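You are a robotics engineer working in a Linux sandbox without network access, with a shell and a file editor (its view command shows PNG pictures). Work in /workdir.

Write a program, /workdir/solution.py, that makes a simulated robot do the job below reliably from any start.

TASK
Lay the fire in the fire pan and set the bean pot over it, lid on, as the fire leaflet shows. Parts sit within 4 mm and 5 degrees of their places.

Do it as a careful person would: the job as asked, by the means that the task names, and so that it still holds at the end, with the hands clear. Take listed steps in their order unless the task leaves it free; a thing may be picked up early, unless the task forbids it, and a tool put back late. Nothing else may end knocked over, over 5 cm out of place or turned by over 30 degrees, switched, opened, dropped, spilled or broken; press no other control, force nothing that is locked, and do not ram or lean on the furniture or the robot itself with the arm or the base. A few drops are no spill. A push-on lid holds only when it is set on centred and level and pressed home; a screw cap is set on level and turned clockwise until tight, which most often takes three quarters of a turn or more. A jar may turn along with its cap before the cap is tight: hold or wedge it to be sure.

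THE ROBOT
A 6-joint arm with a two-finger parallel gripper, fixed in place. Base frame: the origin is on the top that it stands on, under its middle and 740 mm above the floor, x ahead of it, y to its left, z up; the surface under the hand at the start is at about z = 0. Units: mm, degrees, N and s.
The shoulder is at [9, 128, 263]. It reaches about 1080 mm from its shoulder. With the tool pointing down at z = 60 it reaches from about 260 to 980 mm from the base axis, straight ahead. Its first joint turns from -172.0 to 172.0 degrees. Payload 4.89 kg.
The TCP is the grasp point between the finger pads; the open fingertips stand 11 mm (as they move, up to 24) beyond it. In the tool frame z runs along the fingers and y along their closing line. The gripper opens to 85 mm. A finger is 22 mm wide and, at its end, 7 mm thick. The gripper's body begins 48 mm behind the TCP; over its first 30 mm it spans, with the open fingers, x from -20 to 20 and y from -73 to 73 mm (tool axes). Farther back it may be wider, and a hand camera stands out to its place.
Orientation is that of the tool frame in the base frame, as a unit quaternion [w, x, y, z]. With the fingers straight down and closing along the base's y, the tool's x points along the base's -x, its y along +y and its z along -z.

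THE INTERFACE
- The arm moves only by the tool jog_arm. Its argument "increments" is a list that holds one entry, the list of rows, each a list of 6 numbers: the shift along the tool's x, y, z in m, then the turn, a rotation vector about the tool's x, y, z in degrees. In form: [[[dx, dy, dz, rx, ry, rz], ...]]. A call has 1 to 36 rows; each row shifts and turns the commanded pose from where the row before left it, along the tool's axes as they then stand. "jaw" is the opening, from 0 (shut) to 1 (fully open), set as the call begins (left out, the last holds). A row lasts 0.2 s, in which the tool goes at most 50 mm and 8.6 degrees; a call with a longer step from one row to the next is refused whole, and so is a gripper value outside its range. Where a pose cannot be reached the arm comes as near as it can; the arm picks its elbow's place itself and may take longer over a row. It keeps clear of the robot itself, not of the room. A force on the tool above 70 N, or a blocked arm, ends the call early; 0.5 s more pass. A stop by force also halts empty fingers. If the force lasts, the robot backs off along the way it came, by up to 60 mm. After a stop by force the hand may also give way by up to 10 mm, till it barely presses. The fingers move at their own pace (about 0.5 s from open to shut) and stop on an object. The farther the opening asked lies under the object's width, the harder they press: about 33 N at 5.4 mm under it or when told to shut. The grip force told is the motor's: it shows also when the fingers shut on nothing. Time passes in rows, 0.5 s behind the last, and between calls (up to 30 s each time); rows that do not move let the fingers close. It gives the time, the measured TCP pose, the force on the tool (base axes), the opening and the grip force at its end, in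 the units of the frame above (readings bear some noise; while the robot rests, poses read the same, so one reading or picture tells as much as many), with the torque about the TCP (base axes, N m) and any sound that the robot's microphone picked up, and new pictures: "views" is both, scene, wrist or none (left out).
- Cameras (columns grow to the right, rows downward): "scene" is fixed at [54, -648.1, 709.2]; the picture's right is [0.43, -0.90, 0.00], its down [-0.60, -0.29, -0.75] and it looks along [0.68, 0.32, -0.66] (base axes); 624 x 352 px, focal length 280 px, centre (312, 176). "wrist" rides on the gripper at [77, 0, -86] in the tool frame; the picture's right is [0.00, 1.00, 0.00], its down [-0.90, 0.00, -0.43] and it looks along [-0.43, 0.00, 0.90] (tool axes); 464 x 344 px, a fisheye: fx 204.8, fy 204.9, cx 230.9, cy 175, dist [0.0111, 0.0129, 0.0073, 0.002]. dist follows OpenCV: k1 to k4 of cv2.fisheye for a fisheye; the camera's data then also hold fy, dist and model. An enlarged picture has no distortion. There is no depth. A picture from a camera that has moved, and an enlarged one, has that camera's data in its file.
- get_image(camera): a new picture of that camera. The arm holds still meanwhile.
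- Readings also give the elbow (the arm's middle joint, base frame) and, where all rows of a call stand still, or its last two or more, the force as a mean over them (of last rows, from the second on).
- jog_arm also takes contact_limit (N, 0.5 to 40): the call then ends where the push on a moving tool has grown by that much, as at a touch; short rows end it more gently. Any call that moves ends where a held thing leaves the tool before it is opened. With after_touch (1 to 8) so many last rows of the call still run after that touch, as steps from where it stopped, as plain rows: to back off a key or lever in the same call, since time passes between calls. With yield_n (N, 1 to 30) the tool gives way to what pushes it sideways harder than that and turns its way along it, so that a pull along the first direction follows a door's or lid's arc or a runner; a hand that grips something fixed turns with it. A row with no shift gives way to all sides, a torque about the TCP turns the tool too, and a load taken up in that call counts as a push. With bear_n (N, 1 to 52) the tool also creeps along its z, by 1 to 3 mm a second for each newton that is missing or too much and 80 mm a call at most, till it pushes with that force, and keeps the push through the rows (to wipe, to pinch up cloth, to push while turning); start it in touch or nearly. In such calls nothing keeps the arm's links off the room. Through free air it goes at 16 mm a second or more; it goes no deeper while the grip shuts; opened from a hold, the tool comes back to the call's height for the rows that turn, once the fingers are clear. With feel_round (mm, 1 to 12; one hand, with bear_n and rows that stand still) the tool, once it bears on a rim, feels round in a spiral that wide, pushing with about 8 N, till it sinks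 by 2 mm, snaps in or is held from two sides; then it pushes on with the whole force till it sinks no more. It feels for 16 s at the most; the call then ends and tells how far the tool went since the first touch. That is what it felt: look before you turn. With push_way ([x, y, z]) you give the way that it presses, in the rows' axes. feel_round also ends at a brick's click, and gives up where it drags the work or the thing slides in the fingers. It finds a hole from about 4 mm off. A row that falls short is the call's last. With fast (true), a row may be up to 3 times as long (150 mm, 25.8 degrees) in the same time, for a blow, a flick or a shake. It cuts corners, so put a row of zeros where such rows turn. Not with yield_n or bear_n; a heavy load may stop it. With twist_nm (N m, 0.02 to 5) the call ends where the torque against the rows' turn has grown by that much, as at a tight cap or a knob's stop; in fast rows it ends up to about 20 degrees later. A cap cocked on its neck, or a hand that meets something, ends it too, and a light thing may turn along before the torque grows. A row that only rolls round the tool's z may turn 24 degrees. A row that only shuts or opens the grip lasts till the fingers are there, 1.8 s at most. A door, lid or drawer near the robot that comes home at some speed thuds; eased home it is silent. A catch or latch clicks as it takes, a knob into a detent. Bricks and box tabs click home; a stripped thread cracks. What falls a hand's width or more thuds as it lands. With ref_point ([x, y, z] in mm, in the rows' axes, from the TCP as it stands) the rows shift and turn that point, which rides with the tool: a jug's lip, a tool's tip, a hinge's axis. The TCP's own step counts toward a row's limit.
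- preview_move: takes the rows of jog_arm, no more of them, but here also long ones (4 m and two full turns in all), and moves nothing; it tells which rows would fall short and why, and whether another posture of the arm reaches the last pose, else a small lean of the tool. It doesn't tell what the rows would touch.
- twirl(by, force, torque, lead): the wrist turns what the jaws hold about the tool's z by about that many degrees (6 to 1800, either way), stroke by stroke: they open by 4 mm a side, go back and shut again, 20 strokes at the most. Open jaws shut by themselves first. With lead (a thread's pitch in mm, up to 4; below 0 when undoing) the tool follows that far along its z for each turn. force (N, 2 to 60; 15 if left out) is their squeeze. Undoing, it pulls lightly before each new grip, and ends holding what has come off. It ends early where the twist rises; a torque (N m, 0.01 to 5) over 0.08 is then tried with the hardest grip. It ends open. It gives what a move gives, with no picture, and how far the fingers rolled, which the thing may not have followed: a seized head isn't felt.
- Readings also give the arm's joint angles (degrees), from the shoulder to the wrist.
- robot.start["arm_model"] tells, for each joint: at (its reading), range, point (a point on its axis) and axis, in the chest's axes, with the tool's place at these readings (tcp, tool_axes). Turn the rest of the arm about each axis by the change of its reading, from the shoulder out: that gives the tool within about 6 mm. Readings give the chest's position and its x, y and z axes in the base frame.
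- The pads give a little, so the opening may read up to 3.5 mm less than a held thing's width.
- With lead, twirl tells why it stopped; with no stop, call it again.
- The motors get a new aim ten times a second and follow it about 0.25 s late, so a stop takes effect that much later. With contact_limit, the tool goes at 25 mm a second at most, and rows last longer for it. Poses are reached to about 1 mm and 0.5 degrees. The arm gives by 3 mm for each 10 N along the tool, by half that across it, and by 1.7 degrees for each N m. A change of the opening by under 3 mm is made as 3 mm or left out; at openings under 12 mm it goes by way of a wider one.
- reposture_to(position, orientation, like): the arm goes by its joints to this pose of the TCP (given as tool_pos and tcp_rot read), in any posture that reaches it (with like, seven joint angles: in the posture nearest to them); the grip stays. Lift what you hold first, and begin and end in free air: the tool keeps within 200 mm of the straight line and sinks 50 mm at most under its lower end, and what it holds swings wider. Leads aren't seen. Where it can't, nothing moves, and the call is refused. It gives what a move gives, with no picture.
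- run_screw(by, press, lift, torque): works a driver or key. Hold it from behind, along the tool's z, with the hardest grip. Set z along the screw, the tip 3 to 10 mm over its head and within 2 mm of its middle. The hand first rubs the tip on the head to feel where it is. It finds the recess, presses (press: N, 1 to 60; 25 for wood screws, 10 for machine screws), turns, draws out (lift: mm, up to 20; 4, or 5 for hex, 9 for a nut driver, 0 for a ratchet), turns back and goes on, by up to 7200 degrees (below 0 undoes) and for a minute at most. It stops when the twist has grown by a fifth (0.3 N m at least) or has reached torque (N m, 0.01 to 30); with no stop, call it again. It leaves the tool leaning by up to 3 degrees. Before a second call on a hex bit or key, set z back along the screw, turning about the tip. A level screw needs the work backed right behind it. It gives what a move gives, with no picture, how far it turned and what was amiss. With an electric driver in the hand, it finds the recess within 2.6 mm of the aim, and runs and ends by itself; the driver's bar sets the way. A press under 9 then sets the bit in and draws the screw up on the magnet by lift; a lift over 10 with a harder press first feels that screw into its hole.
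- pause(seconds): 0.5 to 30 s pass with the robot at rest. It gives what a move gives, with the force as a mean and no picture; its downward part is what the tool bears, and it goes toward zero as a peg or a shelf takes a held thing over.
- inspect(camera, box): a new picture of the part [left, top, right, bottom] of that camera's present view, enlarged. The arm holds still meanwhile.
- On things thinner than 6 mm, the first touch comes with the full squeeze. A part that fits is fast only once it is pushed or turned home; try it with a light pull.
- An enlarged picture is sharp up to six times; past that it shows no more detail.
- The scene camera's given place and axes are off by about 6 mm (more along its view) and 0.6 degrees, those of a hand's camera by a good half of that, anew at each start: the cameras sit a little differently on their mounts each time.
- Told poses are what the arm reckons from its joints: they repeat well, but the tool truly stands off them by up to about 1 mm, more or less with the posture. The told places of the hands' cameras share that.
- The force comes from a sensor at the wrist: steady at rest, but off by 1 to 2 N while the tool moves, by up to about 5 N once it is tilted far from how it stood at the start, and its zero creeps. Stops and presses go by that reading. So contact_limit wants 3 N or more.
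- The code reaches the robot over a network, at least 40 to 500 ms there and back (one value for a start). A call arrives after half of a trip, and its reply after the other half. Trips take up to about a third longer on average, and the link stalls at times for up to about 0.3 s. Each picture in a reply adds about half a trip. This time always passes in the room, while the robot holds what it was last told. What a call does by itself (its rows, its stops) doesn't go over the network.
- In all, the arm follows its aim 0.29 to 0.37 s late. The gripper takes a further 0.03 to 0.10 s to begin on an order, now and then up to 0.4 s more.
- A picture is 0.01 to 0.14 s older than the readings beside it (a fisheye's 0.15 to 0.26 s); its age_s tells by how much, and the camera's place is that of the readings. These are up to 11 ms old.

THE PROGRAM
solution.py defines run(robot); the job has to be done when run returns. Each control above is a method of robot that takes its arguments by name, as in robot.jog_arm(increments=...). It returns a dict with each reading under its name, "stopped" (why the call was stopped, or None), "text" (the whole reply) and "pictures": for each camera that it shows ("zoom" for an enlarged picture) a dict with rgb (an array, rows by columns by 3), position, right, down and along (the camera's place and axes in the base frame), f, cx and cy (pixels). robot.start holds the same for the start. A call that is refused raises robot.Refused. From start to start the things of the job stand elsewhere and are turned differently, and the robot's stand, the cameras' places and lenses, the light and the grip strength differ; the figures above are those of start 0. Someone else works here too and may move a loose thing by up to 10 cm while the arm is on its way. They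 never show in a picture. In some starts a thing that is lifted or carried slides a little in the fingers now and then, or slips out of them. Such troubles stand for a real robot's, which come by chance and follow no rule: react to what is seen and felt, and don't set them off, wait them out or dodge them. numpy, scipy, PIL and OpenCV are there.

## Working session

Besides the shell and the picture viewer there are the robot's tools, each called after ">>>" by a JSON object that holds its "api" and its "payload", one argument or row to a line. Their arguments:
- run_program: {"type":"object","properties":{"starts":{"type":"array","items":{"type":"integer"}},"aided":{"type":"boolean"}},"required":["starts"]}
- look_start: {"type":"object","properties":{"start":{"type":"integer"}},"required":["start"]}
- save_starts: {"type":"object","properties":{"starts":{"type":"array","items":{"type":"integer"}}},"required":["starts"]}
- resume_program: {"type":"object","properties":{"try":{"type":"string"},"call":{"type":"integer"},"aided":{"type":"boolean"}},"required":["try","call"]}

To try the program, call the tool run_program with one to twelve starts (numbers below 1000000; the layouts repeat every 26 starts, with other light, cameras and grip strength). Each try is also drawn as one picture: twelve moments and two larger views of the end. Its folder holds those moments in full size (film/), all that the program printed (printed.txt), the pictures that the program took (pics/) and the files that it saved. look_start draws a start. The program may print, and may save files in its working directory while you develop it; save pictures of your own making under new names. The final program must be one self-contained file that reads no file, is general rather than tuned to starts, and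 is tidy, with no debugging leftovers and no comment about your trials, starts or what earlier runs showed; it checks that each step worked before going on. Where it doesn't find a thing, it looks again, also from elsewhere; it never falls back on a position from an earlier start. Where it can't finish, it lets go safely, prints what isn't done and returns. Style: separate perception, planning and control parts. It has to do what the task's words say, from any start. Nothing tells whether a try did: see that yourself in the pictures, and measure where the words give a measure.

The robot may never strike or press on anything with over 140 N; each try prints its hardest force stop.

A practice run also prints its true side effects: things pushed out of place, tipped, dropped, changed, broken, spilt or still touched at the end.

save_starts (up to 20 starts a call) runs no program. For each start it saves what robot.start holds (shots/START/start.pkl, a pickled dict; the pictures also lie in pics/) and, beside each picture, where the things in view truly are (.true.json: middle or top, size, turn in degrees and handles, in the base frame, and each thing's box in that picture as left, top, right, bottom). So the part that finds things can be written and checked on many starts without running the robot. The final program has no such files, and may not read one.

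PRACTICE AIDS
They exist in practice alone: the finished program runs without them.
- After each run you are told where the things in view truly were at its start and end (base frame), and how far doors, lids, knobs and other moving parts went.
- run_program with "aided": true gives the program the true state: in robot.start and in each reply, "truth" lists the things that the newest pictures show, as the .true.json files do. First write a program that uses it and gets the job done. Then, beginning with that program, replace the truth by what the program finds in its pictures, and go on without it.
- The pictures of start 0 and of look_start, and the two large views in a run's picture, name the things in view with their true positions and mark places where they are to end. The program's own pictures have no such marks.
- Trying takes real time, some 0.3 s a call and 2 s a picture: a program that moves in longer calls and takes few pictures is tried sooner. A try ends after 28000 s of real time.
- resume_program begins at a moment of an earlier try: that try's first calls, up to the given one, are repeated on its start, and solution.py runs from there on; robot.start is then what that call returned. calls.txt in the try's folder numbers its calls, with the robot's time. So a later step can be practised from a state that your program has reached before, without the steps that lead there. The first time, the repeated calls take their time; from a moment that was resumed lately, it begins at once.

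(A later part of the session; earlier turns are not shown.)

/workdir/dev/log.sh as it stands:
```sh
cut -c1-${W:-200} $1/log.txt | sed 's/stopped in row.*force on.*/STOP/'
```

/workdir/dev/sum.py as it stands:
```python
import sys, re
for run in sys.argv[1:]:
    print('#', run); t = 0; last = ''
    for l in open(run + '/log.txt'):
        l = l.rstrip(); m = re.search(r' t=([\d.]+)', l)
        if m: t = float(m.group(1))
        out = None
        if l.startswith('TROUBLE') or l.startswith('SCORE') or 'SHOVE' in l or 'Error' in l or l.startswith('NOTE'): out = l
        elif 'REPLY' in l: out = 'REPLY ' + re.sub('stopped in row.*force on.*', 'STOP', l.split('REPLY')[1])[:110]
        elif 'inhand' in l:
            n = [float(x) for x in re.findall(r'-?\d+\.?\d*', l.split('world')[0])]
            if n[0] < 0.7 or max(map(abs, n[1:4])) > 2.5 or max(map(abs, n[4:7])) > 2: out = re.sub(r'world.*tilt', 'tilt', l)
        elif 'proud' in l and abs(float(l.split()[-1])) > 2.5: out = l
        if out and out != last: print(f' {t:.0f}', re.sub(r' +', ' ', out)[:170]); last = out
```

>>> {"api": "run_program", "payload": {
  "starts": [2,4,6,8,9,10,11,12,13,14],
  "aided": true
}}

```text
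start 2: the program ran to its end; ended at 587 s after 300 calls; force stops 0; side effects: none; picture: runs/019_start2/film.png
truly, at the start (base frame, mm): fire grate middle [800.0, -157.0, 18.0], turned 0.0 degrees; fire starter middle [450.0, -321.0, 27.0], turned -108.0 degrees; kindling stick middle [595.0, -339.0, 21.0], turned 0.0 degrees; kindling stick middle [595.0, -388.0, 21.0], turned 0.0 degrees; kindling stick middle [701.0, -369.0, 21.0], turned 95.0 degrees; kindling stick middle [790.0, -339.0, 21.0], turned 0.0 degrees; kindling stick middle [790.0, -388.0, 21.0], turned 0.0 degrees; kindling stick middle [947.0, -290.0, 21.0], turned 0.0 degrees; kindling stick middle [947.0, -339.0, 21.0], turned 0.0 degrees; kindling stick middle [928.0, -250.0, 21.0], turned 5.0 degrees; steel leg middle [430.0, -267.0, 76.0], turned 0.0 degrees; steel leg middle [430.0, -212.0, 76.0], turned 0.0 degrees; steel leg middle [430.0, -157.0, 76.0], turned 0.0 degrees; steel leg middle [430.0, -102.0, 76.0], turned 0.0 degrees; pot ring middle [280.0, -177.0, 25.0], turned 0.0 degrees; blue bean pot middle [955.0, -98.0, 40.0], turned -73.0 degrees
truly, at the end (base frame, mm): fire grate middle [595.0, -187.0, 22.0], turned 0.0 degrees; fire starter middle [595.0, -186.0, 42.0], turned -90.0 degrees; kindling stick middle [594.0, -147.0, 36.0], turned 0.0 degrees; kindling stick middle [595.0, -227.0, 36.0], turned 0.0 degrees; kindling stick middle [555.0, -187.0, 54.0], turned 90.0 degrees; kindling stick middle [634.0, -186.0, 54.0], turned -90.0 degrees; kindling stick middle [594.0, -227.0, 72.0], turned 0.0 degrees; kindling stick middle [633.0, -187.0, 90.0], turned -90.0 degrees; kindling stick middle [554.0, -187.0, 90.0], turned -90.0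 degrees; kindling stick middle [595.0, -147.0, 72.0], turned 0.0 degrees; steel leg middle [678.0, -270.0, 80.0], turned 30.0 degrees; steel leg middle [678.0, -104.0, 80.0], turned 30.0 degrees; steel leg middle [512.0, -104.0, 80.0], turned 0.0 degrees; steel leg middle [512.0, -270.0, 80.0], turned 0.0 degrees; pot ring middle [593.0, -188.0, 130.0], turned 0.0 degrees; blue bean pot middle [595.0, -188.0, 162.0], turned -91.0 degrees

start 4: the program ran to its end; ended at 388 s after 258 calls; force stops 0; side effects: none; picture: runs/019_start4/film.png
truly, at the start (base frame, mm): fire grate middle [750.0, 93.0, 18.0], turned 0.0 degrees; fire starter middle [304.0, -85.0, 27.0], turned -6.0 degrees; kindling stick middle [474.0, -85.0, 21.0], turned -177.0 degrees; kindling stick middle [470.0, -160.0, 21.0], turned -174.0 degrees; kindling stick middle [740.0, -40.0, 21.0], turned 0.0 degrees; kindling stick middle [740.0, -89.0, 21.0], turned 0.0 degrees; kindling stick middle [740.0, -138.0, 21.0], turned 0.0 degrees; kindling stick middle [897.0, -40.0, 21.0], turned 0.0 degrees; kindling stick middle [956.0, 20.0, 21.0], turned -9.0 degrees; kindling stick middle [897.0, -138.0, 21.0], turned 0.0 degrees; steel leg middle [380.0, -17.0, 76.0], turned 0.0 degrees; steel leg middle [380.0, 38.0, 76.0], turned 0.0 degrees; steel leg middle [380.0, 93.0, 76.0], turned 0.0 degrees; steel leg middle [380.0, 148.0, 76.0], turned 0.0 degrees; pot ring middle [230.0, 73.0, 25.0], turned 0.0 degrees; blue bean pot middle [904.0, 155.0, 40.0], turned 156.0 degrees
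truly, at the end (base frame, mm): fire grate middle [545.0, 63.0, 22.0], turned 0.0 degrees; fire starter middle [545.0, 63.0, 42.0], turned 0.0 degrees; kindling stick middle [545.0, 102.0, 36.0], turned 180.0 degrees; kindling stick middle [505.0, 63.0, 54.0], turned -90.0 degrees; kindling stick middle [545.0, 23.0, 36.0], turned 0.0 degrees; kindling stick middle [586.0, 63.0, 54.0], turned -90.0 degrees; kindling stick middle [546.0, 22.0, 72.0], turned 0.0 degrees; kindling stick middle [546.0, 103.0, 72.0], turned 0.0 degrees; kindling stick middle [506.0, 63.0, 90.0], turned -90.0 degrees; kindling stick middle [586.0, 63.0, 90.0], turned 90.0 degrees; steel leg middle [628.0, -20.0, 80.0], turned 1.0 degrees; steel leg middle [628.0, 146.0, 80.0], turned 30.0 degrees; steel leg middle [462.0, 146.0, 80.0], turned 0.0 degrees; steel leg middle [462.0, -20.0, 80.0], turned -30.0 degrees; pot ring middle [258.0, 106.0, 22.0], turned 10.0 degrees; blue bean pot middle [904.0, 155.0, 40.0], turned 156.0 degrees
solution.py:732: RuntimeWarning: divide by zero encountered in scalar divide
  angle = min(23.0, np.degrees(MAT_TOP / (0.55 * length)))

start 6: the program ran to its end; ended at 684 s after 359 calls; force stops 0; side effects: none; picture: runs/019_start6/film.png
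truly, at the start (base frame, mm): fire grate middle [750.0, 93.0, 18.0], turned 0.0 degrees; fire starter middle [368.0, -141.0, 27.0], turned 93.0 degrees; kindling stick middle [545.0, -89.0, 21.0], turned 0.0 degrees; kindling stick middle [545.0, -138.0, 21.0], turned 0.0 degrees; kindling stick middle [740.0, -40.0, 21.0], turned 0.0 degrees; kindling stick middle [939.0, 26.0, 21.0], turned 14.0 degrees; kindling stick middle [740.0, -138.0, 21.0], turned 0.0 degrees; kindling stick middle [923.0, -36.0, 21.0], turned 172.0 degrees; kindling stick middle [915.0, -99.0, 21.0], turned 180.0 degrees; kindling stick middle [954.0, -185.0, 9.0], turned -9.0 degrees; steel leg middle [380.0, -17.0, 76.0], turned 0.0 degrees; steel leg middle [380.0, 38.0, 76.0], turned 0.0 degrees; steel leg middle [380.0, 93.0, 76.0], turned 0.0 degrees; steel leg middle [380.0, 148.0, 76.0], turned 0.0 degrees; pot ring middle [230.0, 73.0, 25.0], turned 0.0 degrees; blue bean pot middle [906.0, 176.0, 40.0], turned 36.0 degrees
truly, at the end (base frame, mm): fire grate middle [545.0, 63.0, 22.0], turned 0.0 degrees; fire starter middle [545.0, 63.0, 42.0], turned -180.0 degrees; kindling stick middle [545.0, 102.0, 36.0], turned 0.0 degrees; kindling stick middle [546.0, 22.0, 36.0], turned 0.0 degrees; kindling stick middle [506.0, 63.0, 54.0], turned -90.0 degrees; kindling stick middle [546.0, 103.0, 72.0], turned 0.0 degrees; kindling stick middle [586.0, 63.0, 54.0], turned -90.0 degrees; kindling stick middle [547.0, 22.0, 72.0], turned -180.0 degrees; kindling stick middle [586.0, 63.0, 90.0], turned -89.0 degrees; kindling stick middle [505.0, 63.0, 90.0], turned -90.0 degrees; steel leg middle [628.0, -20.0, 80.0], turned 1.0 degrees; steel leg middle [628.0, 146.0,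 80.0], turned 30.0 degrees; steel leg middle [462.0, 147.0, 80.0], turned 0.0 degrees; steel leg middle [462.0, -20.0, 80.0], turned -30.0 degrees; pot ring middle [266.0, 91.0, 25.0], turned -7.0 degrees; blue bean pot middle [906.0, 176.0, 40.0], turned 36.0 degrees

start 8: the program crashed; ended at 527 s after 333 calls; force stops 0; side effects: none; picture: runs/019_start8/film.png
truly, at the start (base frame, mm): fire grate middle [667.0, -465.0, 18.0], turned -45.0 degrees; fire starter middle [173.0, -327.0, 27.0], turned -178.0 degrees; kindling stick middle [356.0, -414.0, 21.0], turned 136.0 degrees; kindling stick middle [267.0, -372.0, 21.0], turned -132.0 degrees; kindling stick middle [566.0, -552.0, 21.0], turned -45.0 degrees; kindling stick middle [389.0, -513.0, 21.0], turned -50.0 degrees; kindling stick middle [501.0, -606.0, 21.0], turned -77.0 degrees; kindling stick middle [677.0, -663.0, 21.0], turned -45.0 degrees; kindling stick middle [642.0, -697.0, 21.0], turned -45.0 degrees; kindling stick middle [599.0, -779.0, 9.0], turned 140.0 degrees; steel leg middle [327.0, -281.0, 76.0], turned -45.0 degrees; steel leg middle [366.0, -242.0, 76.0], turned -45.0 degrees; steel leg middle [405.0, -203.0, 76.0], turned -45.0 degrees; steel leg middle [444.0, -164.0, 76.0], turned -45.0 degrees; pot ring middle [285.0, -111.0, 25.0], turned -45.0 degrees; blue bean pot middle [817.0, -547.0, 40.0], turned 162.0 degrees
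truly, at the end (base frame, mm): fire grate middle [501.0, -340.0, 22.0], turned -45.0 degrees; fire starter middle [502.0, -341.0, 42.0], turned -135.0 degrees; kindling stick middle [529.0, -313.0, 36.0], turned 135.0 degrees; kindling stick middle [530.0, -369.0, 54.0], turned -135.0 degrees; kindling stick middle [474.0, -312.0, 54.0], turned -135.0 degrees; kindling stick middle [472.0, -370.0, 36.0], turned -45.0 degrees; kindling stick middle [472.0, -369.0, 72.0], turned -45.0 degrees; kindling stick middle [529.0, -312.0, 72.0], turned -45.0 degrees; kindling stick middle [529.0, -369.0, 90.0], turned 45.0 degrees; kindling stick middle [473.0, -312.0, 90.0], turned -135.0 degrees; steel leg middle [500.0, -458.0, 80.0], turned -45.0 degrees; steel leg middle [618.0, -341.0, 80.0], turned -44.0 degrees; steel leg middle [501.0, -223.0, 80.0], turned -45.0 degrees; steel leg middle [384.0, -341.0, 80.0], turned -75.0 degrees; pot ring middle [502.0, -340.0, 130.0], turned -45.0 degrees; blue bean pot middle [500.0, -342.0, 162.0], turned -136.0 degrees
Traceback (most recent call last):
  File "solution.py", line 1596, in build
    self.take(part, grip)
    ~~~~~~~~~^^^^^^^^^^^^
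  File "solution.py", line 1671, in outer
    f(*a, **k); return inner(*a, **k)
                       ~~~~~^^^^^^^^^
  File "solution.py", line 1509, in take
    raise Trouble("it did not lift")
<run_path>.Trouble: it did not lift

During handling of the above exception, another exception occurred:

Traceback (most recent call last):
  File "solution.py", line 1741, in run
    _run(Spy())
    ~~~~^^^^^^^
  File "solution.py", line 1608, in run
    Builder(robot).build()
    ~~~~~~~~~~~~~~~~~~~~^^
  File "solution.py", line 1601, in build
    self.recover(step, trouble)
    ~~~~~~~~~~~~^^^^^^^^^^^^^^^
  File "solution.py", line 1586, in recover
    self.set_aside(self.planner.free_spot(self.held.moved(self.arm.pose)))
    ~~~~~~~~~~~~~~^^^^^^^^^^^^^^^^^^^^^^^^^^^^^^^^^^^^^^^^^^^^^^^^^^^^^^^^
  File "solution.py", line 1547, in set_aside
    spin = self.approach(spot, 20)
  File "solution.py", line 1543, in approach
    self.move(shift(z=height) @ place)
    ~~~~~~~~~^^^^^^^^^^^^^^^^^^^^^^^^^
  File "solution.py", line 1363, in move
    if not arm.go(*route, pace=35.0 if self.held else 45.0, **options):
           ~~~~~~^^^^^^^^^^^^^^^^^^^^^^^^^^^^^^^^^^^^^^^^^^^^^^^^^^^^^
  File "solution.py", line 1310, in go
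    return self.follow(self.kinematics.path([self.aim, *goals], pace), **options)
           ~~~~~~~~~~~^^^^^^^^^^^^^^^^^^^^^^^^^^^^^^^^^^^^^^^^^^^^^^^^^^^^^^^^^^^
  File "solution.py", line 1646, in _follow
    r = _inner_follow(arm, poses, **o); return r
  File "solution.py", line 1294, in follow
    raise Dropped("it slipped out of the fingers")
<run_path>.Dropped: it slipped out of the fingers

start 9: the program ran to its end; ended at 473 s after 291 calls; force stops 0; side effects: none; picture: runs/019_start9/film.png
truly, at the start (base frame, mm): fire grate middle [800.0, 193.0, 18.0], turned 0.0 degrees; fire starter middle [390.0, -52.0, 27.0], turned -169.0 degrees; kindling stick middle [525.0, -50.0, 21.0], turned 135.0 degrees; kindling stick middle [654.0, -53.0, 21.0], turned -156.0 degrees; kindling stick middle [790.0, 60.0, 21.0], turned 0.0 degrees; kindling stick middle [790.0, 11.0, 21.0], turned 0.0 degrees; kindling stick middle [790.0, -38.0, 21.0], turned 0.0 degrees; kindling stick middle [956.0, 57.0, 21.0], turned 165.0 degrees; kindling stick middle [947.0, 11.0, 21.0], turned 0.0 degrees; kindling stick middle [947.0, -38.0, 21.0], turned 0.0 degrees; steel leg middle [430.0, 83.0, 76.0], turned 0.0 degrees; steel leg middle [430.0, 138.0, 76.0], turned 0.0 degrees; steel leg middle [430.0, 193.0, 76.0], turned 0.0 degrees; steel leg middle [430.0, 248.0, 76.0], turned 0.0 degrees; pot ring middle [280.0, 173.0, 25.0], turned 0.0 degrees; blue bean pot middle [971.0, 258.0, 40.0], turned 16.0 degrees
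truly, at the end (base frame, mm): fire grate middle [595.0, 162.0, 22.0], turned 0.0 degrees; kindling stick middle [556.0, 163.0, 54.0], turned -90.0 degrees; kindling stick middle [596.0, 122.0, 36.0], turned 180.0 degrees; kindling stick middle [596.0, 203.0, 36.0], turned 0.0 degrees; kindling stick middle [635.0, 163.0, 54.0], turned 90.0 degrees; kindling stick middle [595.0, 122.0, 72.0], turned 0.0 degrees; kindling stick middle [596.0, 203.0, 72.0], turned 180.0 degrees; kindling stick middle [635.0, 163.0, 90.0], turned 90.0 degrees; kindling stick middle [556.0, 162.0, 90.0], turned 90.0 degrees; steel leg middle [678.0, 79.0, 80.0], turned 0.0 degrees; steel leg middle [512.0, 245.0, 80.0], turned 0.0 degrees; steel leg middle [512.0, 79.0, 80.0], turned -30.0 degrees; pot ring middle [595.0, 161.0, 130.0], turned 0.0 degrees; blue bean pot middle [594.0, 161.0, 162.0], turned 90.0 degrees; blue pot lid middle [594.0, 161.0, 202.0], turned 134.0 degrees; fire pan middle [595.0, 163.0, 30.0], turned 0.0 degrees

start 10: the program ran to its end; ended at 464 s after 313 calls; force stops 0; side effects: none; picture: runs/019_start10/film.png
truly, at the start (base frame, mm): fire grate middle [800.0, 193.0, 18.0], turned 0.0 degrees; fire starter middle [420.0, 21.0, 27.0], turned -131.0 degrees; kindling stick middle [595.0, 11.0, 21.0], turned 0.0 degrees; kindling stick middle [487.0, -58.0, 21.0], turned 10.0 degrees; kindling stick middle [790.0, 60.0, 21.0], turned 0.0 degrees; kindling stick middle [797.0, -11.0, 21.0], turned -177.0 degrees; kindling stick middle [787.0, -74.0, 17.0], turned 167.0 degrees; kindling stick middle [947.0, 60.0, 21.0], turned 0.0 degrees; kindling stick middle [947.0, 11.0, 21.0], turned 0.0 degrees; kindling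 stick middle [947.0, -38.0, 21.0], turned 0.0 degrees; steel leg middle [430.0, 83.0, 76.0], turned 0.0 degrees; steel leg middle [430.0, 138.0, 76.0], turned 0.0 degrees; steel leg middle [430.0, 193.0, 76.0], turned 0.0 degrees; steel leg middle [430.0, 248.0, 76.0], turned 0.0 degrees; pot ring middle [280.0, 173.0, 25.0], turned 0.0 degrees; blue bean pot middle [970.0, 189.0, 40.0], turned -37.0 degrees
truly, at the end (base frame, mm): fire grate middle [595.0, 164.0, 22.0], turned 0.0 degrees; kindling stick middle [595.0, 204.0, 36.0], turned 0.0 degrees; kindling stick middle [555.0, 164.0, 54.0], turned -90.0 degrees; kindling stick middle [595.0, 124.0, 36.0], turned 0.0 degrees; kindling stick middle [635.0, 164.0, 54.0], turned 90.0 degrees; kindling stick middle [595.0, 124.0, 72.0], turned 180.0 degrees; kindling stick middle [594.0, 204.0, 72.0], turned 0.0 degrees; kindling stick middle [635.0, 163.0, 90.0], turned 90.0 degrees; kindling stick middle [555.0, 163.0, 90.0], turned 90.0 degrees; steel leg middle [678.0, 80.0, 80.0], turned 0.0 degrees; steel leg middle [678.0, 245.0, 80.0], turned 0.0 degrees; steel leg middle [512.0, 246.0, 80.0], turned 0.0 degrees; steel leg middle [512.0, 80.0, 80.0], turned -30.0 degrees; pot ring middle [594.0, 163.0, 130.0], turned 0.0 degrees; blue bean pot middle [595.0, 164.0, 162.0], turned -89.0 degrees; blue pot lid middle [595.0, 163.0, 202.0], turned 173.0 degrees

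start 11: the program ran to its end; ended at 472 s after 308 calls; force stops 0; side effects: none; picture: runs/019_start11/film.png
truly, at the start (base frame, mm): fire grate middle [800.0, 193.0, 18.0], turned 0.0 degrees; fire starter middle [385.0, -87.0, 15.0], turned -25.0 degrees; kindling stick middle [595.0, 11.0, 21.0], turned 0.0 degrees; kindling stick middle [645.0, -88.0, 9.0], turned -8.0 degrees; kindling stick middle [775.0, 72.0, 21.0], turned 150.0 degrees; kindling stick middle [790.0, 11.0, 21.0], turned 0.0 degrees; kindling stick middle [790.0, -38.0, 21.0], turned 0.0 degrees; kindling stick middle [947.0, 60.0, 21.0], turned 0.0 degrees; kindling stick middle [947.0, 11.0, 21.0], turned 0.0 degrees; kindling stick middle [947.0, -38.0, 21.0], turned 0.0 degrees; steel leg middle [430.0, 83.0, 76.0], turned 0.0 degrees; steel leg middle [430.0, 138.0, 76.0], turned 0.0 degrees; steel leg middle [430.0, 193.0, 76.0], turned 0.0 degrees; steel leg middle [430.0, 248.0, 76.0], turned 0.0 degrees; pot ring middle [280.0, 173.0, 25.0], turned 0.0 degrees; blue bean pot middle [931.0, 209.0, 40.0], turned 2.0 degrees
truly, at the end (base frame, mm): fire grate middle [594.0, 162.0, 22.0], turned 0.0 degrees; kindling stick middle [595.0, 203.0, 36.0], turned 0.0 degrees; kindling stick middle [635.0, 163.0, 54.0], turned 90.0 degrees; kindling stick middle [594.0, 123.0, 36.0], turned 180.0 degrees; kindling stick middle [555.0, 163.0, 54.0], turned 90.0 degrees; kindling stick middle [596.0, 123.0, 72.0], turned 0.0 degrees; kindling stick middle [595.0, 203.0, 72.0], turned 0.0 degrees; kindling stick middle [634.0, 163.0, 90.0], turned 90.0 degrees; kindling stick middle [555.0, 162.0, 90.0], turned 90.0 degrees; steel leg middle [678.0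, 79.0, 80.0], turned 0.0 degrees; steel leg middle [512.0, 245.0, 80.0], turned 0.0 degrees; steel leg middle [512.0, 79.0, 80.0], turned -30.0 degrees; pot ring middle [595.0, 162.0, 130.0], turned 0.0 degrees; blue bean pot middle [595.0, 165.0, 162.0], turned -90.0 degrees; blue pot lid middle [595.0, 165.0, 202.0], turned -72.0 degrees; fire pan middle [595.0, 163.0, 30.0], turned 0.0 degrees

start 12: the program ran to its end; ended at 434 s after 296 calls; force stops 0; side effects: none; picture: runs/019_start12/film.png
truly, at the start (base frame, mm): fire grate middle [750.0, 193.0, 18.0], turned 0.0 degrees; fire starter middle [412.0, -89.0, 15.0], turned -172.0 degrees; kindling stick middle [545.0, 11.0, 21.0], turned 0.0 degrees; kindling stick middle [545.0, -38.0, 21.0], turned 0.0 degrees; kindling stick middle [740.0, 60.0, 21.0], turned 0.0 degrees; kindling stick middle [740.0, 11.0, 21.0], turned 0.0 degrees; kindling stick middle [697.0, -54.0, 21.0], turned -175.0 degrees; kindling stick middle [923.0, 71.0, 21.0], turned -158.0 degrees; kindling stick middle [939.0, 10.0, 21.0], turned 1.0 degrees; kindling stick middle [897.0, -38.0, 21.0], turned 0.0 degrees; steel leg middle [380.0, 83.0, 76.0], turned 0.0 degrees; steel leg middle [380.0, 138.0, 76.0], turned 0.0 degrees; steel leg middle [380.0, 193.0, 76.0], turned 0.0 degrees; steel leg middle [380.0, 248.0, 76.0], turned 0.0 degrees; pot ring middle [230.0, 173.0, 25.0], turned 0.0 degrees; blue bean pot middle [900.0, 183.0, 40.0], turned 0.0 degrees
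truly, at the end (base frame, mm): fire grate middle [544.0, 163.0, 22.0], turned 0.0 degrees; fire starter middle [544.0, 163.0, 42.0], turned -90.0 degrees; kindling stick middle [545.0, 203.0, 36.0], turned 0.0 degrees; kindling stick middle [545.0, 123.0, 36.0], turned 0.0 degrees; kindling stick middle [505.0, 163.0, 54.0], turned 90.0 degrees; kindling stick middle [585.0, 163.0, 54.0], turned 90.0 degrees; kindling stick middle [545.0, 123.0, 72.0], turned -180.0 degrees; kindling stick middle [545.0, 203.0, 72.0], turned -180.0 degrees; kindling stick middle [505.0, 162.0, 90.0], turned 90.0 degrees; kindling stick middle [585.0, 163.0, 90.0], turned 90.0 degrees; steel leg middle [628.0, 246.0, 80.0], turned -1.0 degrees; steel leg middle [462.0, 246.0, 80.0], turned 0.0 degrees; steel leg middle [462.0, 80.0, 80.0], turned -30.0 degrees; pot ring middle [544.0, 164.0, 130.0], turned 0.0 degrees; blue bean pot middle [545.0, 165.0, 162.0], turned -88.0 degrees; blue pot lid middle [545.0, 165.0, 202.0], turned 90.0 degrees

start 13: the program ran to its end; ended at 475 s after 299 calls; force stops 0; side effects: none; picture: runs/019_start13/film.png
truly, at the start (base frame, mm): fire grate middle [800.0, 143.0, 18.0], turned 0.0 degrees; fire starter middle [469.0, -78.0, 27.0], turned -132.0 degrees; kindling stick middle [595.0, -39.0, 21.0], turned 0.0 degrees; kindling stick middle [595.0, -88.0, 21.0], turned 0.0 degrees; kindling stick middle [815.0, -96.0, 21.0], turned 1.0 degrees; kindling stick middle [781.0, -6.0, 21.0], turned -134.0 degrees; kindling stick middle [689.0, -85.0, 21.0], turned -84.0 degrees; kindling stick middle [947.0, 10.0, 21.0], turned 0.0 degrees; kindling stick middle [947.0, -39.0, 21.0], turned 0.0 degrees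; kindling stick middle [1013.0, -126.0, 9.0], turned 2.0 degrees; steel leg middle [430.0, 33.0, 76.0], turned 0.0 degrees; steel leg middle [430.0, 88.0, 76.0], turned 0.0 degrees; steel leg middle [430.0, 143.0, 76.0], turned 0.0 degrees; steel leg middle [430.0, 198.0, 76.0], turned 0.0 degrees; pot ring middle [280.0, 123.0, 25.0], turned 0.0 degrees; blue bean pot middle [950.0, 133.0, 40.0], turned 0.0 degrees
truly, at the end (base frame, mm): fire grate middle [596.0, 113.0, 22.0], turned 0.0 degrees; kindling stick middle [596.0, 154.0, 36.0], turned 0.0 degrees; kindling stick middle [596.0, 73.0, 36.0], turned 0.0 degrees; kindling stick middle [596.0, 74.0, 72.0], turned 0.0 degrees; kindling stick middle [636.0, 114.0, 54.0], turned -90.0 degrees; kindling stick middle [556.0, 114.0, 54.0], turned -90.0 degrees; kindling stick middle [596.0, 153.0, 72.0], turned 0.0 degrees; kindling stick middle [635.0, 114.0, 90.0], turned 90.0 degrees; kindling stick middle [555.0, 114.0, 90.0], turned 90.0 degrees; steel leg middle [678.0, 30.0, 80.0], turned 0.0 degrees; steel leg middle [678.0, 196.0, 80.0], turned -11.0 degrees; steel leg middle [512.0, 196.0, 80.0], turned 0.0 degrees; steel leg middle [512.0, 30.0, 80.0], turned -30.0 degrees; pot ring middle [596.0, 115.0, 130.0], turned 0.0 degrees; blue bean pot middle [595.0, 112.0, 162.0], turned 90.0 degrees; blue pot lid middle [595.0, 113.0, 202.0], turned 100.0 degrees
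solution.py:732: RuntimeWarning: divide by zero encountered in scalar divide
  angle = min(23.0, np.degrees(MAT_TOP / (0.55 * length)))

start 14: the program ran to its end; ended at 451 s after 291 calls; force stops 0; side effects: none; picture: runs/019_start14/film.png
truly, at the start (base frame, mm): fire grate middle [800.0, 193.0, 18.0], turned 0.0 degrees; fire starter middle [382.0, -83.0, 15.0], turned -83.0 degrees; kindling stick middle [427.0, -7.0, 21.0], turned 11.0 degrees; kindling stick middle [717.0, -46.0, 21.0], turned -2.0 degrees; kindling stick middle [790.0, 60.0, 21.0], turned 0.0 degrees; kindling stick middle [953.0, 109.0, 21.0], turned -174.0 degrees; kindling stick middle [604.0, 18.0, 21.0], turned -4.0 degrees; kindling stick middle [947.0, 60.0, 21.0], turned 0.0 degrees; kindling stick middle [995.0, 23.0, 21.0], turned 1.0 degrees; kindling stick middle [947.0, -38.0, 21.0], turned 0.0 degrees; steel leg middle [430.0, 83.0, 76.0], turned 0.0 degrees; steel leg middle [430.0, 138.0, 76.0], turned 0.0 degrees; steel leg middle [430.0, 193.0, 76.0], turned 0.0 degrees; steel leg middle [430.0, 248.0, 76.0], turned 0.0 degrees; pot ring middle [280.0, 173.0, 25.0], turned 0.0 degrees; blue bean pot middle [967.0, 242.0, 40.0], turned -168.0 degrees
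truly, at the end (base frame, mm): fire grate middle [595.0, 163.0, 22.0], turned 0.0 degrees; kindling stick middle [555.0, 163.0, 54.0], turned 90.0 degrees; kindling stick middle [635.0, 164.0, 54.0], turned 90.0 degrees; kindling stick middle [595.0, 123.0, 36.0], turned 0.0 degrees; kindling stick middle [595.0, 122.0, 72.0], turned -180.0 degrees; kindling stick middle [595.0, 203.0, 36.0], turned 0.0 degrees; kindling stick middle [596.0, 203.0, 72.0], turned 0.0 degrees; kindling stick middle [556.0, 163.0, 90.0], turned 90.0 degrees; kindling stick middle [636.0, 163.0, 90.0], turned 90.0 degrees; steel leg middle [678.0, 80.0, 80.0], turned 0.0 degrees; steel leg middle [678.0, 245.0, 80.0], turned 0.0 degrees; steel leg middle [512.0, 246.0, 80.0], turned 0.0 degrees; steel leg middle [512.0, 81.0, 80.0], turned -30.0 degrees; pot ring middle [596.0, 162.0, 130.0], turned 0.0 degrees; blue bean pot middle [596.0, 162.0, 162.0], turned -91.0 degrees; blue pot lid middle [597.0, 164.0, 202.0], turned -141.0 degrees
```

```bash
cd /workdir && python dev/sum.py runs/019_start{2,4,6,8,9,10,11,12,13,14}
```

```text
# runs/019_start2
 32 TROUBLE the grate it is no longer where it was
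 535  inhand pot share 0.88 shift [-0.13 -4.11 3.02] rot [ 3.24 -0.68 -1.14] tilt 3.5 | est-true [-1.22 1.3 0.98] 0.1 T4
 579 SCORE gra 0.5/0 sta 1.0/0 sti 1.0/0 sti 0.0/0 sti 0.0/0 sti 1.4/0 sti 1.0/0 sti 0.0/0 sti 2.0/0 sti 1.0/0 leg 0.1/-0 leg 0.1/0 leg 0.1/-0 leg 0.1/0 rin 2.2/0 pot 1.0/-1 l
# runs/019_start4
 170  inhand stick share 0.68 shift [-1.35 -0.02 -0.85] rot [ 0.01 -0.12 -0.3 ] tilt 0.2 | est-true [ 0.18 -1.74 0.07] -0.3 T0
 276  inhand leg share 0.85 shift [ 0.35 -2.88 0.29] rot [ 0.42 -0.04 0.04] tilt 0.3 | est-true [ 1. -1.23 0.49] 0.0 T0
 378 REPLY stopped in row 6: the held thing left the tool; the commanded pose is now the measured one
 378 TROUBLE the pot ring it slipped out of the fingers
 385 REPLY out of reach, approached as far as the arm can: row 7 (row 7: the arm would meet the robot's body; short by 1
 385 TROUBLE the pot ring the arm stopped on its way (out of reach)
 387 REPLY out of reach, approached as far as the arm can: row 1 (row 1: the arm would meet the robot's body; short by 1
 387 TROUBLE the pot ring the arm stopped on its way (out of reach)
 388 REPLY out of reach, approached as far as the arm can: row 1 (row 1: the arm would meet the robot's body; short by 1
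 388 TROUBLE the pot ring the arm stopped on its way (out of reach)
 388 SCORE gra 0.5/0 sta 0.0/0 sti 1.0/0 sti 0.0/0 sti 0.0/0 sti 1.0/0 sti 1.4/0 sti 1.0/0 sti 1.0/0 sti 1.0/0 leg 0.1/-0 leg 0.1/0 leg 0.1/-0 leg 0.1/0 rin ? pot ? lid ?
# runs/019_start6
 148 TROUBLE a stick of layer 2 it is no longer where it was
 300  inhand stick share 0.77 shift [-0.51 0.12 -3.15] rot [ 0.12 -1.52 0.05] tilt 1.2 | est-true [ 0.13 -0.16 3.94] 0.3 T90
 300  inhand stick share 0.83 shift [-0.78 -0.19 -1.78] rot [ 0.09 -4.72 0.03] tilt 4.9 | est-true [-0.17 -0.54 5.15] 0.3 T90
 311  proud 7.9
 391  proud 32.2
 423  proud 32.4
 451 REPLY stopped in row 5: the held thing left the tool; the commanded pose is now the measured one
 451 TROUBLE the pot ring it slipped out of the fingers
 470 REPLY stopped in row 4: the held thing left the tool; the commanded pose is now the measured one
 470 TROUBLE the pot ring it slipped out of the fingers
 470 TROUBLE the pot ring it is nowhere to be seen
 470 SCORE gra 0.5/0 sta 0.0/0 sti 1.0/0 sti 1.4/0 sti 1.0/0 sti 1.0/0 sti 2.2/0 sti 1.0/0 sti 1.0/1 sti 0.0/0 leg 0.1/-0 leg 1.0/0 leg 0.1/-0 leg 0.1/0 rin ? pot ? lid ?
# runs/019_start8
 128 REPLY stopped in row 6: the held thing left the tool; the commanded pose is now the measured one
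 128 TROUBLE a stick of layer 1 it slipped out of the fingers
 155 TROUBLE a stick of layer 2 it is no longer where it was
 428  proud 32.4
 481 REPLY stopped in row 4: the held thing left the tool; the commanded pose is now the measured one
 481 TROUBLE the bean pot it slipped out of the fingers
 499  inhand pot share 0.88 shift [-1.72 -4.62 3.26] rot [ 3.86 -1.65 -0.01] tilt 4.3 | est-true [ 1.26 -0.28 -0.2 ] 1.1 T4
 525 REPLY out of reach, approached as far as the arm can: row 3 (row 3: the arm would meet the robot's body; short by 5
 525 TROUBLE the lid it did not lift
 526 REPLY stopped in row 4: the held thing left the tool; the commanded pose is now the measured one
 526 SCORE gra 1.4/0 sta 1.2/0 sti 0.1/0 sti 0.7/0 sti 1.7/0 sti 1.0/0 sti 0.8/0 sti 1.0/0 sti 0.6/0 sti 1.1/0 leg 0.5/-0 leg 1.0/0 leg 1.2/0 leg 0.6/0 rin 1.7/0 pot 1.1/-1 li
# runs/019_start9
 430  inhand pot share 0.85 shift [-2.64 -4.81 3.38] rot [ 3.83 -0.98 2.47] tilt 4.2 | est-true [ 1.13 0.24 -0.24] 0.9 T4
 468 SCORE gra 1.1/0 sta 1.0/0 sti 1.0/0 sti 1.4/0 sti 1.0/0 sti 0.0/0 sti 1.0/0 sti 1.0/0 sti 0.0/0 sti 1.4/0 leg 1.0/0 leg 1.0/0 leg 1.0/0 leg 1.0/0 rin 2.0/0 pot 2.2/0 lid 
# runs/019_start10
 214  proud 3.0
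 253 REPLY heard: thud / stopped in row 7: the held thing left the tool; the commanded pose is now the measured one
 253 TROUBLE a stick of layer 4 it slipped out of the fingers
 416  inhand pot share 0.87 shift [-1.45 5.01 5.03] rot [-4.31 -1.34 -0.2 ] tilt 4.7 | est-true [-0.34 -0.12 1.3 ] -0.8 T4
 428 TROUBLE the lid it is no longer where it was
 460 SCORE gra 1.1/0 sta 1.4/0 sti 1.0/0 sti 1.0/0 sti 1.0/0 sti 1.0/0 sti 1.0/0 sti 1.4/0 sti 0.0/0 sti 0.0/0 leg 1.0/0 leg 0.1/0 leg 0.1/0 leg 0.1/0 rin 1.0/0 pot 1.0/1 lid 
# runs/019_start11
 105 TROUBLE a stick of layer 1 it is no longer where it was
 432  inhand pot share 0.90 shift [-1.2 4.88 6.85] rot [-5.37 -1.12 0.27] tilt 5.8 | est-true [-0.43 -1.49 0.19] -0.8 T5
 468 SCORE gra 1.5/0 sta 1.0/0 sti 0.0/0 sti 1.0/0 sti 0.0/0 sti 0.0/0 sti 1.0/0 sti 0.0/0 sti 1.0/0 sti 1.0/0 leg 1.0/0 leg 1.0/0 leg 1.0/0 leg 1.0/0 rin 1.0/0 pot 2.0/0 lid 
# runs/019_start12
 235  proud 3.0
 279  proud 32.1
 371  inhand ring share 0.94 shift [ 0.06 2.77 -0.13] rot [ 0.46 0.54 -0.33] tilt 1.0 | est-true [0.94 1.6 0.06] -0.1 T0
 394  inhand pot share 0.89 shift [-0.18 4.63 2.86] rot [-3.73 -0.79 0.58] tilt 4.0 | est-true [-0.1 -0.13 -0.14] -0.6 T4
 429 SCORE gra 1.1/0 sta 1.0/0 sti 0.0/0 sti 0.0/0 sti 0.0/0 sti 0.0/0 sti 0.0/0 sti 0.0/0 sti 0.0/0 sti 1.0/0 leg 0.1/0 leg 0.1/0 leg 0.1/0 leg 0.1/0 rin 1.4/0 pot 2.0/2 lid 
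# runs/019_start13
 434  inhand pot share 0.84 shift [-1.73 -4.46 3.06] rot [ 3.69 -1.27 -0.24] tilt 4.0 | est-true [ 0.78 1.25 -0.17] -0.9 T4
 470 SCORE gra 1.1/0 sta 1.0/0 sti 1.4/0 sti 1.0/0 sti 1.4/0 sti 1.4/0 sti 1.4/0 sti 1.0/0 sti 1.0/0 sti 1.0/0 leg 0.1/0 leg 0.1/0 leg 0.1/0 leg 0.1/0 rin 2.2/0 pot 1.0/0 lid 
# runs/019_start14
 411  inhand pot share 0.87 shift [-1.7 -4.87 3.5 ] rot [ 4.33 -1.12 -0.23] tilt 4.6 | est-true [0.28 0.89 0.52] 1.3 T4
 446 SCORE gra 0.5/0 sta 0.0/0 sti 0.0/0 sti 0.0/0 sti 0.0/0 sti 1.0/0 sti 1.0/0 sti 1.0/0 sti 1.0/0 sti 1.0/0 leg 1.0/0 leg 0.1/0 leg 0.1/0 leg 1.0/0 rin 1.4/0 pot 1.4/-1 lid
```

```bash
cd /workdir && for s in 4 6; do echo "## $s"; W=330 sh dev/log.sh runs/019_start$s | sed -n '/== ring/,$p' | grep -v update | head -30; done; echo; W=330 sh dev/log.sh runs/019_start8 | grep -B7 -A8 "left the tool" | grep -v update; W=330 sh dev/log.sh runs/019_start10 | grep -B7 -A8 "left the tool" | grep -v update; grep -h "== ring" runs/01[89]_*/log.txt
```

```text
## 4
== ring t=364.6 cpu=42: [230.05  72.19  21.  ] yaw 0.2 tilt 0.0 grip at [ 9.59 42.   21.14] lean 36 open 32 joints [341.42 146.8   -3.  ]
  [71] confirm ring True [231.65  71.14  21.  ] yaw 0.0 tilt 0.0 sup [0.81] | est-true [ 1.65 -1.86  0.  ] 0.0 T0
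  [72] confirm ring True [231.51  71.74  21.  ] yaw -0.0 tilt 0.0 sup [0.67, 0.92] | est-true [ 1.51 -1.26  0.  ] -0.0 T0
    touch 10 True t=372.9 at [241.7 113.8  41.6] err [ 1.52  0.8  -0.8 ] w=31.7 F=[-0.4  0.3 -2.1]
    shut 1 True t=374.0 at [241.8 113.8  41.8] err [ 1.62  0.8  -0.6 ] w=18.0 F=[-0.46  0.55 -1.29]
    jog 16 EXC t=377.6 at [275.3 135.7 183.8] err [-281.17   32.71   -5.77] w=0.0 F=[-1.1  0.5 -2.1] REPLY stopped in row 6: the held thing left the tool; the commanded pose is now the measured one
TROUBLE the pot ring it slipped out of the fingers
== ring t=381.8 cpu=44: [259.43 104.34  12.  ] yaw 10.4 tilt 0.0 grip at [42.    9.59 28.14] lean 36 open 32 joints [337.08 150.33 -69.36]
    jog 14 False t=385.4 at [220.2 178.7 234.9] err [115.35 -45.59  74.88] w=32.3 F=[ 0.4  0.7 -0.9] REPLY out of reach, approached as far as the arm can: row 7 (row 7: the arm would meet the robot's body; short by 17.0 mm and 7.0 degrees)
TROUBLE the pot ring the arm stopped on its way (out of reach)
== ring t=385.4 cpu=44: [259.43 104.34  12.  ] yaw 10.4 tilt 0.0 grip at [42.    9.59 28.14] lean 36 open 32 joints [337.08 150.33 -69.36]
    jog 8 False t=386.7 at [220.3 178.7 235. ] err [115.45 -45.59  74.98] w=32.3 F=[ 0.4  0.7 -1.1] REPLY out of reach, approached as far as the arm can: row 1 (row 1: the arm would meet the robot's body; short by 18.0 mm and 8.0 degrees)
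TROUBLE the pot ring the arm stopped on its way (out of reach)
== ring t=386.7 cpu=45: [259.43 104.34  12.  ] yaw 10.4 tilt 0.0 grip at [42.    9.59 28.14] lean 36 open 32 joints [337.08 150.33 -69.36]
    jog 8 False t=388.0 at [220.3 178.7 235. ] err [115.45 -45.59  74.98] w=32.3 F=[ 0.5  0.7 -1. ] REPLY out of reach, approached as far as the arm can: row 1 (row 1: the arm would meet the robot's body; short by 18.0 mm and 8.0 degrees)
TROUBLE the pot ring the arm stopped on its way (out of reach)
SCORE gra 0.5/0 sta 0.0/0 sti 1.0/0 sti 0.0/0 sti 0.0/0 sti 1.0/0 sti 1.4/0 sti 1.0/0 sti 1.0/0 sti 1.0/0 leg 0.1/-0 leg 0.1/0 leg 0.1/-0 leg 0.1/0 rin ? pot ? lid ?
## 6
== ring t=435.9 cpu=41: [229.78  71.82  21.  ] yaw 0.1 tilt 0.0 grip at [ 9.59 42.   21.14] lean 36 open 32 joints [341.11 146.86  -3.03]
  [75] confirm ring True [230.69  72.17  21.  ] yaw 0.1 tilt 0.0 sup [0.92] | est-true [ 0.69 -0.83  0.  ] 0.1 T0
  [76] confirm ring True [230.87  71.93  21.  ] yaw 0.0 tilt 0.0 sup [0.89, 0.93] | est-true [ 0.87 -1.07  0.  ] 0.0 T0
    touch 10 True t=445.7 at [240.3 114.4  42.2] err [-1.83  1.45  1.29] w=31.6 F=[0.4 0.3 0.1]
    shut 1 True t=447.0 at [240.2 114.5  42.4] err [-1.93  1.55  1.49] w=17.6 F=[ 0.19 -0.09  0.93]
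    jog 16 EXC t=450.6 at [275.3 135.3 163.5] err [-279.35   31.23  -26.65] w=0.0 F=[0.  0.3 0. ] REPLY stopped in row 5: the held thing left the tool; the commanded pose is now the measured one
TROUBLE the pot ring it slipped out of the fingers
== ring t=455.6 cpu=43: [261.88  97.53  21.  ] yaw 9.5 tilt 0.0 grip at [  9.59 -42.    21.14] lean 36 open 32 joints [367.59 142.88 -14.86]
  [77] confirm ring True [262.2   98.08  21.  ] yaw 9.5 tilt 0.0 sup [0.9] | est-true [ 0.2  -0.92  0.  ] 0.5 T0
  [78] confirm ring True [262.52  98.3   21.  ] yaw 9.4 tilt 0.0 sup [0.86, 0.95] | est-true [ 0.52 -0.7   0.  ] 0.4 T0
    touch 10 True t=465.3 at [279.1  58.6  42. ] err [ 0.14  0.36 -0.1 ] w=32.4 F=[0.4 0.  0.5]
    shut 1 True t=466.8 at [279.1  58.5  42.2] err [0.14 0.26 0.1 ] w=17.6 F=[0.29 0.07 1.15]
    jog 12 EXC t=469.9 at [278.9  58.1 150.2] err [-276.24   38.03  -39.74] w=0.0 F=[ 0.5  0.1 -0.2] REPLY stopped in row 4: the held thing left the tool; the commanded pose is now the measured one
TROUBLE the pot ring it slipped out of the fingers
TROUBLE the pot ring it is nowhere to be seen
TROUBLE the pot ring it is nowhere to be seen
SCORE gra 0.5/0 sta 0.0/0 sti 1.0/0 sti 1.4/0 sti 1.0/0 sti 1.0/0 sti 2.2/0 sti 1.0/0 sti 1.0/1 sti 0.0/0 leg 0.1/-0 leg 1.0/0 leg 0.1/-0 leg 0.1/0 rin ? pot ? lid ?

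  proud 0.3
  [15] LAID stick share 0.94 off [-0.76 -0.31] yaw -0.2 | est-true [-0.48 -0.15 -0.04] -0.1 T0
== stick t=113.3 cpu=24: [ 389.24 -515.56   21.  ] yaw 130.0 tilt 0.0 grip at [32.  -0.  18.8] lean 0 open 36 joints [579.79 110.85 -21.25]
  [16] confirm stick True [ 388.01 -514.68   21.  ] yaw 130.4 tilt 0.0 sup [0.95] | est-true [-0.99 -1.68  0.  ] 0.4 T0
  [17] confirm stick True [ 389.23 -514.17   21.  ] yaw 130.6 tilt 0.0 sup [0.45, 0.94] | est-true [ 0.23 -1.17  0.  ] 0.6 T0
    touch 10 True t=122.8 at [ 367.7 -489.6   39.5] err [-0.7   0.28 -0.11] w=35.7 F=[-0.4  0.3  0.9]
    shut 1 True t=124.0 at [ 367.7 -489.6   39.8] err [-0.7   0.28  0.19] w=17.8 F=[-0.52  0.41  1.24]
    jog 8 EXC t=127.5 at [ 428.  -384.8  102.8] err [-21.67 -37.72  23.35] w=0.0 F=[-0.3 -0.3  0. ] REPLY stopped in row 6: the held thing left the tool; the commanded pose is now the measured one
TROUBLE a stick of layer 1 it slipped out of the fingers
== stick t=132.2 cpu=27: [ 399.76 -459.26   21.  ] yaw 128.5 tilt 0.0 grip at [32.  -0.  18.8] lean 0 open 36 joints [539.07 117.87 -16.56]
  [18] confirm stick True [ 399.29 -459.08   21.  ] yaw 128.9 tilt 0.0 sup [0.95] | est-true [ 0.29 -1.08  0.  ] -0.1 T0
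  [19] confirm stick True [ 400.   -458.66   21.  ] yaw 128.8 tilt 0.0 sup [0.8, 0.94] | est-true [ 1.   -0.66  0.  ] -0.2 T0
    touch 10 True t=142.1 at [ 380.  -433.5   39.7] err [ 0.    0.18 -0.1 ] w=35.7 F=[-0.2  0.1  0.9]
    shut 1 True t=143.3 at [ 380.  -433.4   39.7] err [ 0.    0.28 -0.1 ] w=17.8 F=[-0.38  0.09  1.34]
  inhand stick share 0.90 shift [ 0.21 -0.98  0.01] rot [-0.08 -0.04  0.07] world [ 472.13 -370.17   61.15] yaw 134.9 tilt 0.3 | est-true [ 0.13 -1.17  0.15] -0.1 T0
--
  proud -0.2
  [82] LAID ring share 0.93 off [-0.09  1.33] yaw -0.0 | est-true [-0.09 -0.8  -0.04] 0.1 T0
== pot t=467.3 cpu=50: [ 817.59 -547.76   12.  ] yaw 72.5 tilt 0.0 grip at [-12.29  45.88  62.3 ] lean 0 open 18 joints [895.4   31.15  46.33]
  [83] confirm pot True [ 817.3  -547.48   12.  ] yaw 73.4 tilt 0.0 sup [0.89] | est-true [ 0.3  -0.48  0.  ] 1.4 T0
  [84] confirm pot True [ 816.72 -547.12   12.  ] yaw 73.2 tilt 0.0 sup [0.84, 0.88] | est-true [-0.28 -0.12  0.  ] 1.2 T0
    touch 10 True t=477.0 at [ 770.2 -545.3   73.8] err [ 1.23  0.94 -0.99] w=18.5 F=[-0.7 -0.1  1.5]
    shut 1 True t=478.2 at [ 771.  -545.7   75.7] err [2.03 0.54 0.91] w=4.5 F=[0.36 0.02 3.51]
    jog 14 EXC t=481.3 at [ 770.2 -545.3  182.9] err [ 293.14 -162.49  -37.86] w=0.0 F=[-0.5  0.   0.3] REPLY stopped in row 4: the held thing left the tool; the commanded pose is now the measured one
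TROUBLE the bean pot it slipped out of the fingers
== pot t=487.2 cpu=51: [ 812.47 -546.23   12.  ] yaw 75.1 tilt 0.0 grip at [-12.29  45.88  62.3 ] lean 0 open 18 joints [891.67  33.06  43.49]
  [85] confirm pot True [ 812.31 -545.94   12.  ] yaw 74.9 tilt 0.0 sup [0.87] | est-true [ 0.31 -0.94  0.  ] 0.9 T0
  [86] confirm pot True [ 811.86 -546.18   12.  ] yaw 74.6 tilt 0.0 sup [0.81, 0.89] | est-true [-0.14 -1.18  0.  ] 0.6 T0
    touch 10 True t=497.4 at [ 764.8 -546.    74.3] err [ 0.44 -0.12  0.11] w=18.5 F=[-0.5 -0.5  0.7]
    shut 1 True t=498.6 at [ 765.7 -546.2   76.3] err [ 1.34 -0.32  2.11] w=4.5 F=[ 0.34 -0.4   2.83]
  inhand pot share 0.88 shift [-1.72 -4.62  3.26] rot [ 3.86 -1.65 -0.01] world [ 501.06 -346.39  155.88] yaw 135.1 tilt 4.3 | est-true [ 1.26 -0.28 -0.2 ] 1.1 T4
--
  [90] confirm lid True [ 149.05 -227.27   12.  ] yaw -45.0 tilt 0.0 sup [0.97]
  [91] confirm lid True [ 147.89 -226.8    12.  ] yaw -45.0 tilt 0.0 sup [0.77, 0.94]
    touch 10 True t=521.4 at [ 147.7 -234.7   56.3] err [ 0.68  0.19 -0.13] w=42.0 F=[-0.6  0.8  1.6]
    shut 1 True t=523.3 at [ 147.5 -234.7   56.2] err [ 0.48  0.19 -0.23] w=21.7 F=[-0.82  0.62  1.91]
    jog 3 False t=524.8 at [ 147.8 -234.8   76.1] err [ 0.78  0.09 -5.33] w=21.7 F=[-0.7  0.7  0. ] REPLY out of reach, approached as far as the arm can: row 3 (row 3: the arm would meet the robot's body; short by 5.0 mm and 0.0 degrees)
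TROUBLE the lid it did not lift
  SPOT [ 234.54 -296.87   11.99] yaw -45.0 tilt 0.0
    jog 4 EXC t=526.4 at [ 233.8 -304.6   76.5] err [-0.73  0.17  0.21] w=0.0 F=[-0.4  1.   1.7] REPLY stopped in row 4: the held thing left the tool; the commanded pose is now the measured one
Traceback (most recent call last):
  File "solution.py", line 1596, in build
    self.take(part, grip)
    ~~~~~~~~~^^^^^^^^^^^^
  File "solution.py", line 1671, in outer
    f(*a, **k); return inner(*a, **k)
                       ~~~~~^^^^^^^^^
  File "solution.py", line 1509, in take
  proud 0.5
== stick t=240.0 cpu=30: [946.33 -37.48  21.  ] yaw -0.1 tilt 0.0 grip at [-0.   0.  18.8] lean 0 open 36 joints [887.03  36.   -10.97]
  [46] confirm stick True [946.72 -37.35  21.  ] yaw 0.0 tilt 0.0 sup [0.96] | est-true [-0.28  0.65  0.  ] 0.0 T0
  [47] confirm stick True [946.54 -37.19  21.  ] yaw 0.2 tilt 0.0 sup [0.96, 0.92] | est-true [-0.46  0.81  0.  ] 0.2 T0
    touch 10 True t=248.4 at [946.8 -37.3  39.9] err [ 0.26  0.43 -0.11] w=35.6 F=[ 0.  -0.5 -0.6]
    shut 1 True t=249.6 at [946.7 -37.3  39.8] err [ 0.16  0.43 -0.21] w=18.0 F=[-0.44 -0.48 -0.11]
    jog 17 EXC t=253.1 at [834.9  19.7 152.9] err [ 280.93 -144.09   19.02] w=0.0 F=[ 0.   0.2 -0.9] REPLY heard: thud / stopped in row 7: the held thing left the tool; the commanded pose is now the measured one
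TROUBLE a stick of layer 4 it slipped out of the fingers
== stick t=257.4 cpu=32: [896.06 -10.36  21.  ] yaw 11.7 tilt 0.0 grip at [-0.   0.  18.8] lean 0 open 36 joints [836.03  54.81 -21.62]
  [48] confirm stick True [896.21 -10.05  21.  ] yaw 11.8 tilt 0.0 sup [0.96] | est-true [-0.79  0.95  0.  ] -0.2 T0
  [49] confirm stick True [896.74 -10.14  21.  ] yaw 11.9 tilt 0.0 sup [0.94, 0.94] | est-true [-0.26  0.86  0.  ] -0.1 T0
    touch 10 True t=267.4 at [896.8 -10.   40.4] err [0.05 0.19 0.29] w=36.4 F=[ 0.  -0.4 -0.1]
    shut 1 True t=268.5 at [896.7  -9.9  40.4] err [-0.05  0.29  0.29] w=18.0 F=[-0.56 -0.58  0.55]
  inhand stick share 0.88 shift [-0.8   0.89  0.03] rot [-0.01 -0.1  -0.03] world [552.87 164.21 115.37] yaw 90.1 tilt 0.2 | est-true [-1.13  0.21  0.37] 0.1 T0
== ring t=397.0 cpu=46: [229.51 174.65  21.  ] yaw 0.2 tilt 0.0 grip at [ 6.64 42.   21.69] lean 24 open 32 joints [349.93 146.91  14.35]
== ring t=404.9 cpu=57: [230.52  74.26  21.  ] yaw 0.1 tilt 0.0 grip at [ 9.59 42.   21.14] lean 36 open 32 joints [342.73 146.6   -2.61]
== ring t=443.8 cpu=76: [ 285.95 -109.94   21.  ] yaw -44.9 tilt 0.0 grip at [ 6.64 42.   21.69] lean 24 open 32 joints [364.13 144.56  -1.61]
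== ring t=382.1 cpu=37: [278.45 173.81  21.  ] yaw -0.0 tilt 0.0 grip at [ 3.39 42.   21.07] lean 12 open 32 joints [347.2  148.32  15.39]
== ring t=399.5 cpu=45: [279.27 171.28  21.  ] yaw 0.2 tilt 0.0 grip at [ 3.39 42.   21.07] lean 12 open 32 joints [346.27 148.48  14.74]
== ring t=361.9 cpu=36: [228.91 174.52  21.  ] yaw -0.2 tilt 0.0 grip at [ 6.64 42.   21.69] lean 24 open 32 joints [349.21 147.04  14.61]
== ring t=397.1 cpu=42: [280.69 123.4   21.  ] yaw -0.1 tilt 0.0 grip at [ 6.64 42.   21.69] lean 24 open 32 joints [365.51 144.36   5.02]
== ring t=377.8 cpu=38: [280.26 173.35  21.  ] yaw 0.1 tilt 0.0 grip at [ 3.39 42.   21.07] lean 12 open 32 joints [348.46 148.13  15.17]
== ring t=492.3 cpu=43: [ 279.06 -176.37   21.  ] yaw 0.0 tilt 0.0 grip at [  3.39 -42.    21.07] lean 12 open 32 joints [349.42 148.4  -60.7 ]
== ring t=364.6 cpu=42: [230.05  72.19  21.  ] yaw 0.2 tilt 0.0 grip at [ 9.59 42.   21.14] lean 36 open 32 joints [341.42 146.8   -3.  ]
== ring t=381.8 cpu=44: [259.43 104.34  12.  ] yaw 10.4 tilt 0.0 grip at [42.    9.59 28.14] lean 36 open 32 joints [337.08 150.33 -69.36]
== ring t=385.4 cpu=44: [259.43 104.34  12.  ] yaw 10.4 tilt 0.0 grip at [42.    9.59 28.14] lean 36 open 32 joints [337.08 150.33 -69.36]
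== ring t=386.7 cpu=45: [259.43 104.34  12.  ] yaw 10.4 tilt 0.0 grip at [42.    9.59 28.14] lean 36 open 32 joints [337.08 150.33 -69.36]
== ring t=435.9 cpu=41: [229.78  71.82  21.  ] yaw 0.1 tilt 0.0 grip at [ 9.59 42.   21.14] lean 36 open 32 joints [341.11 146.86  -3.03]
== ring t=455.6 cpu=43: [261.88  97.53  21.  ] yaw 9.5 tilt 0.0 grip at [  9.59 -42.    21.14] lean 36 open 32 joints [367.59 142.88 -14.86]
== ring t=441.1 cpu=48: [ 284.81 -111.93   21.  ] yaw -44.9 tilt 0.0 grip at [ 6.64 42.   21.69] lean 24 open 32 joints [363.98 144.59  -1.94]
== ring t=393.9 cpu=36: [280.33 171.71  21.  ] yaw 0.1 tilt 0.0 grip at [ 3.39 42.   21.07] lean 12 open 32 joints [347.51 148.27  14.86]
```

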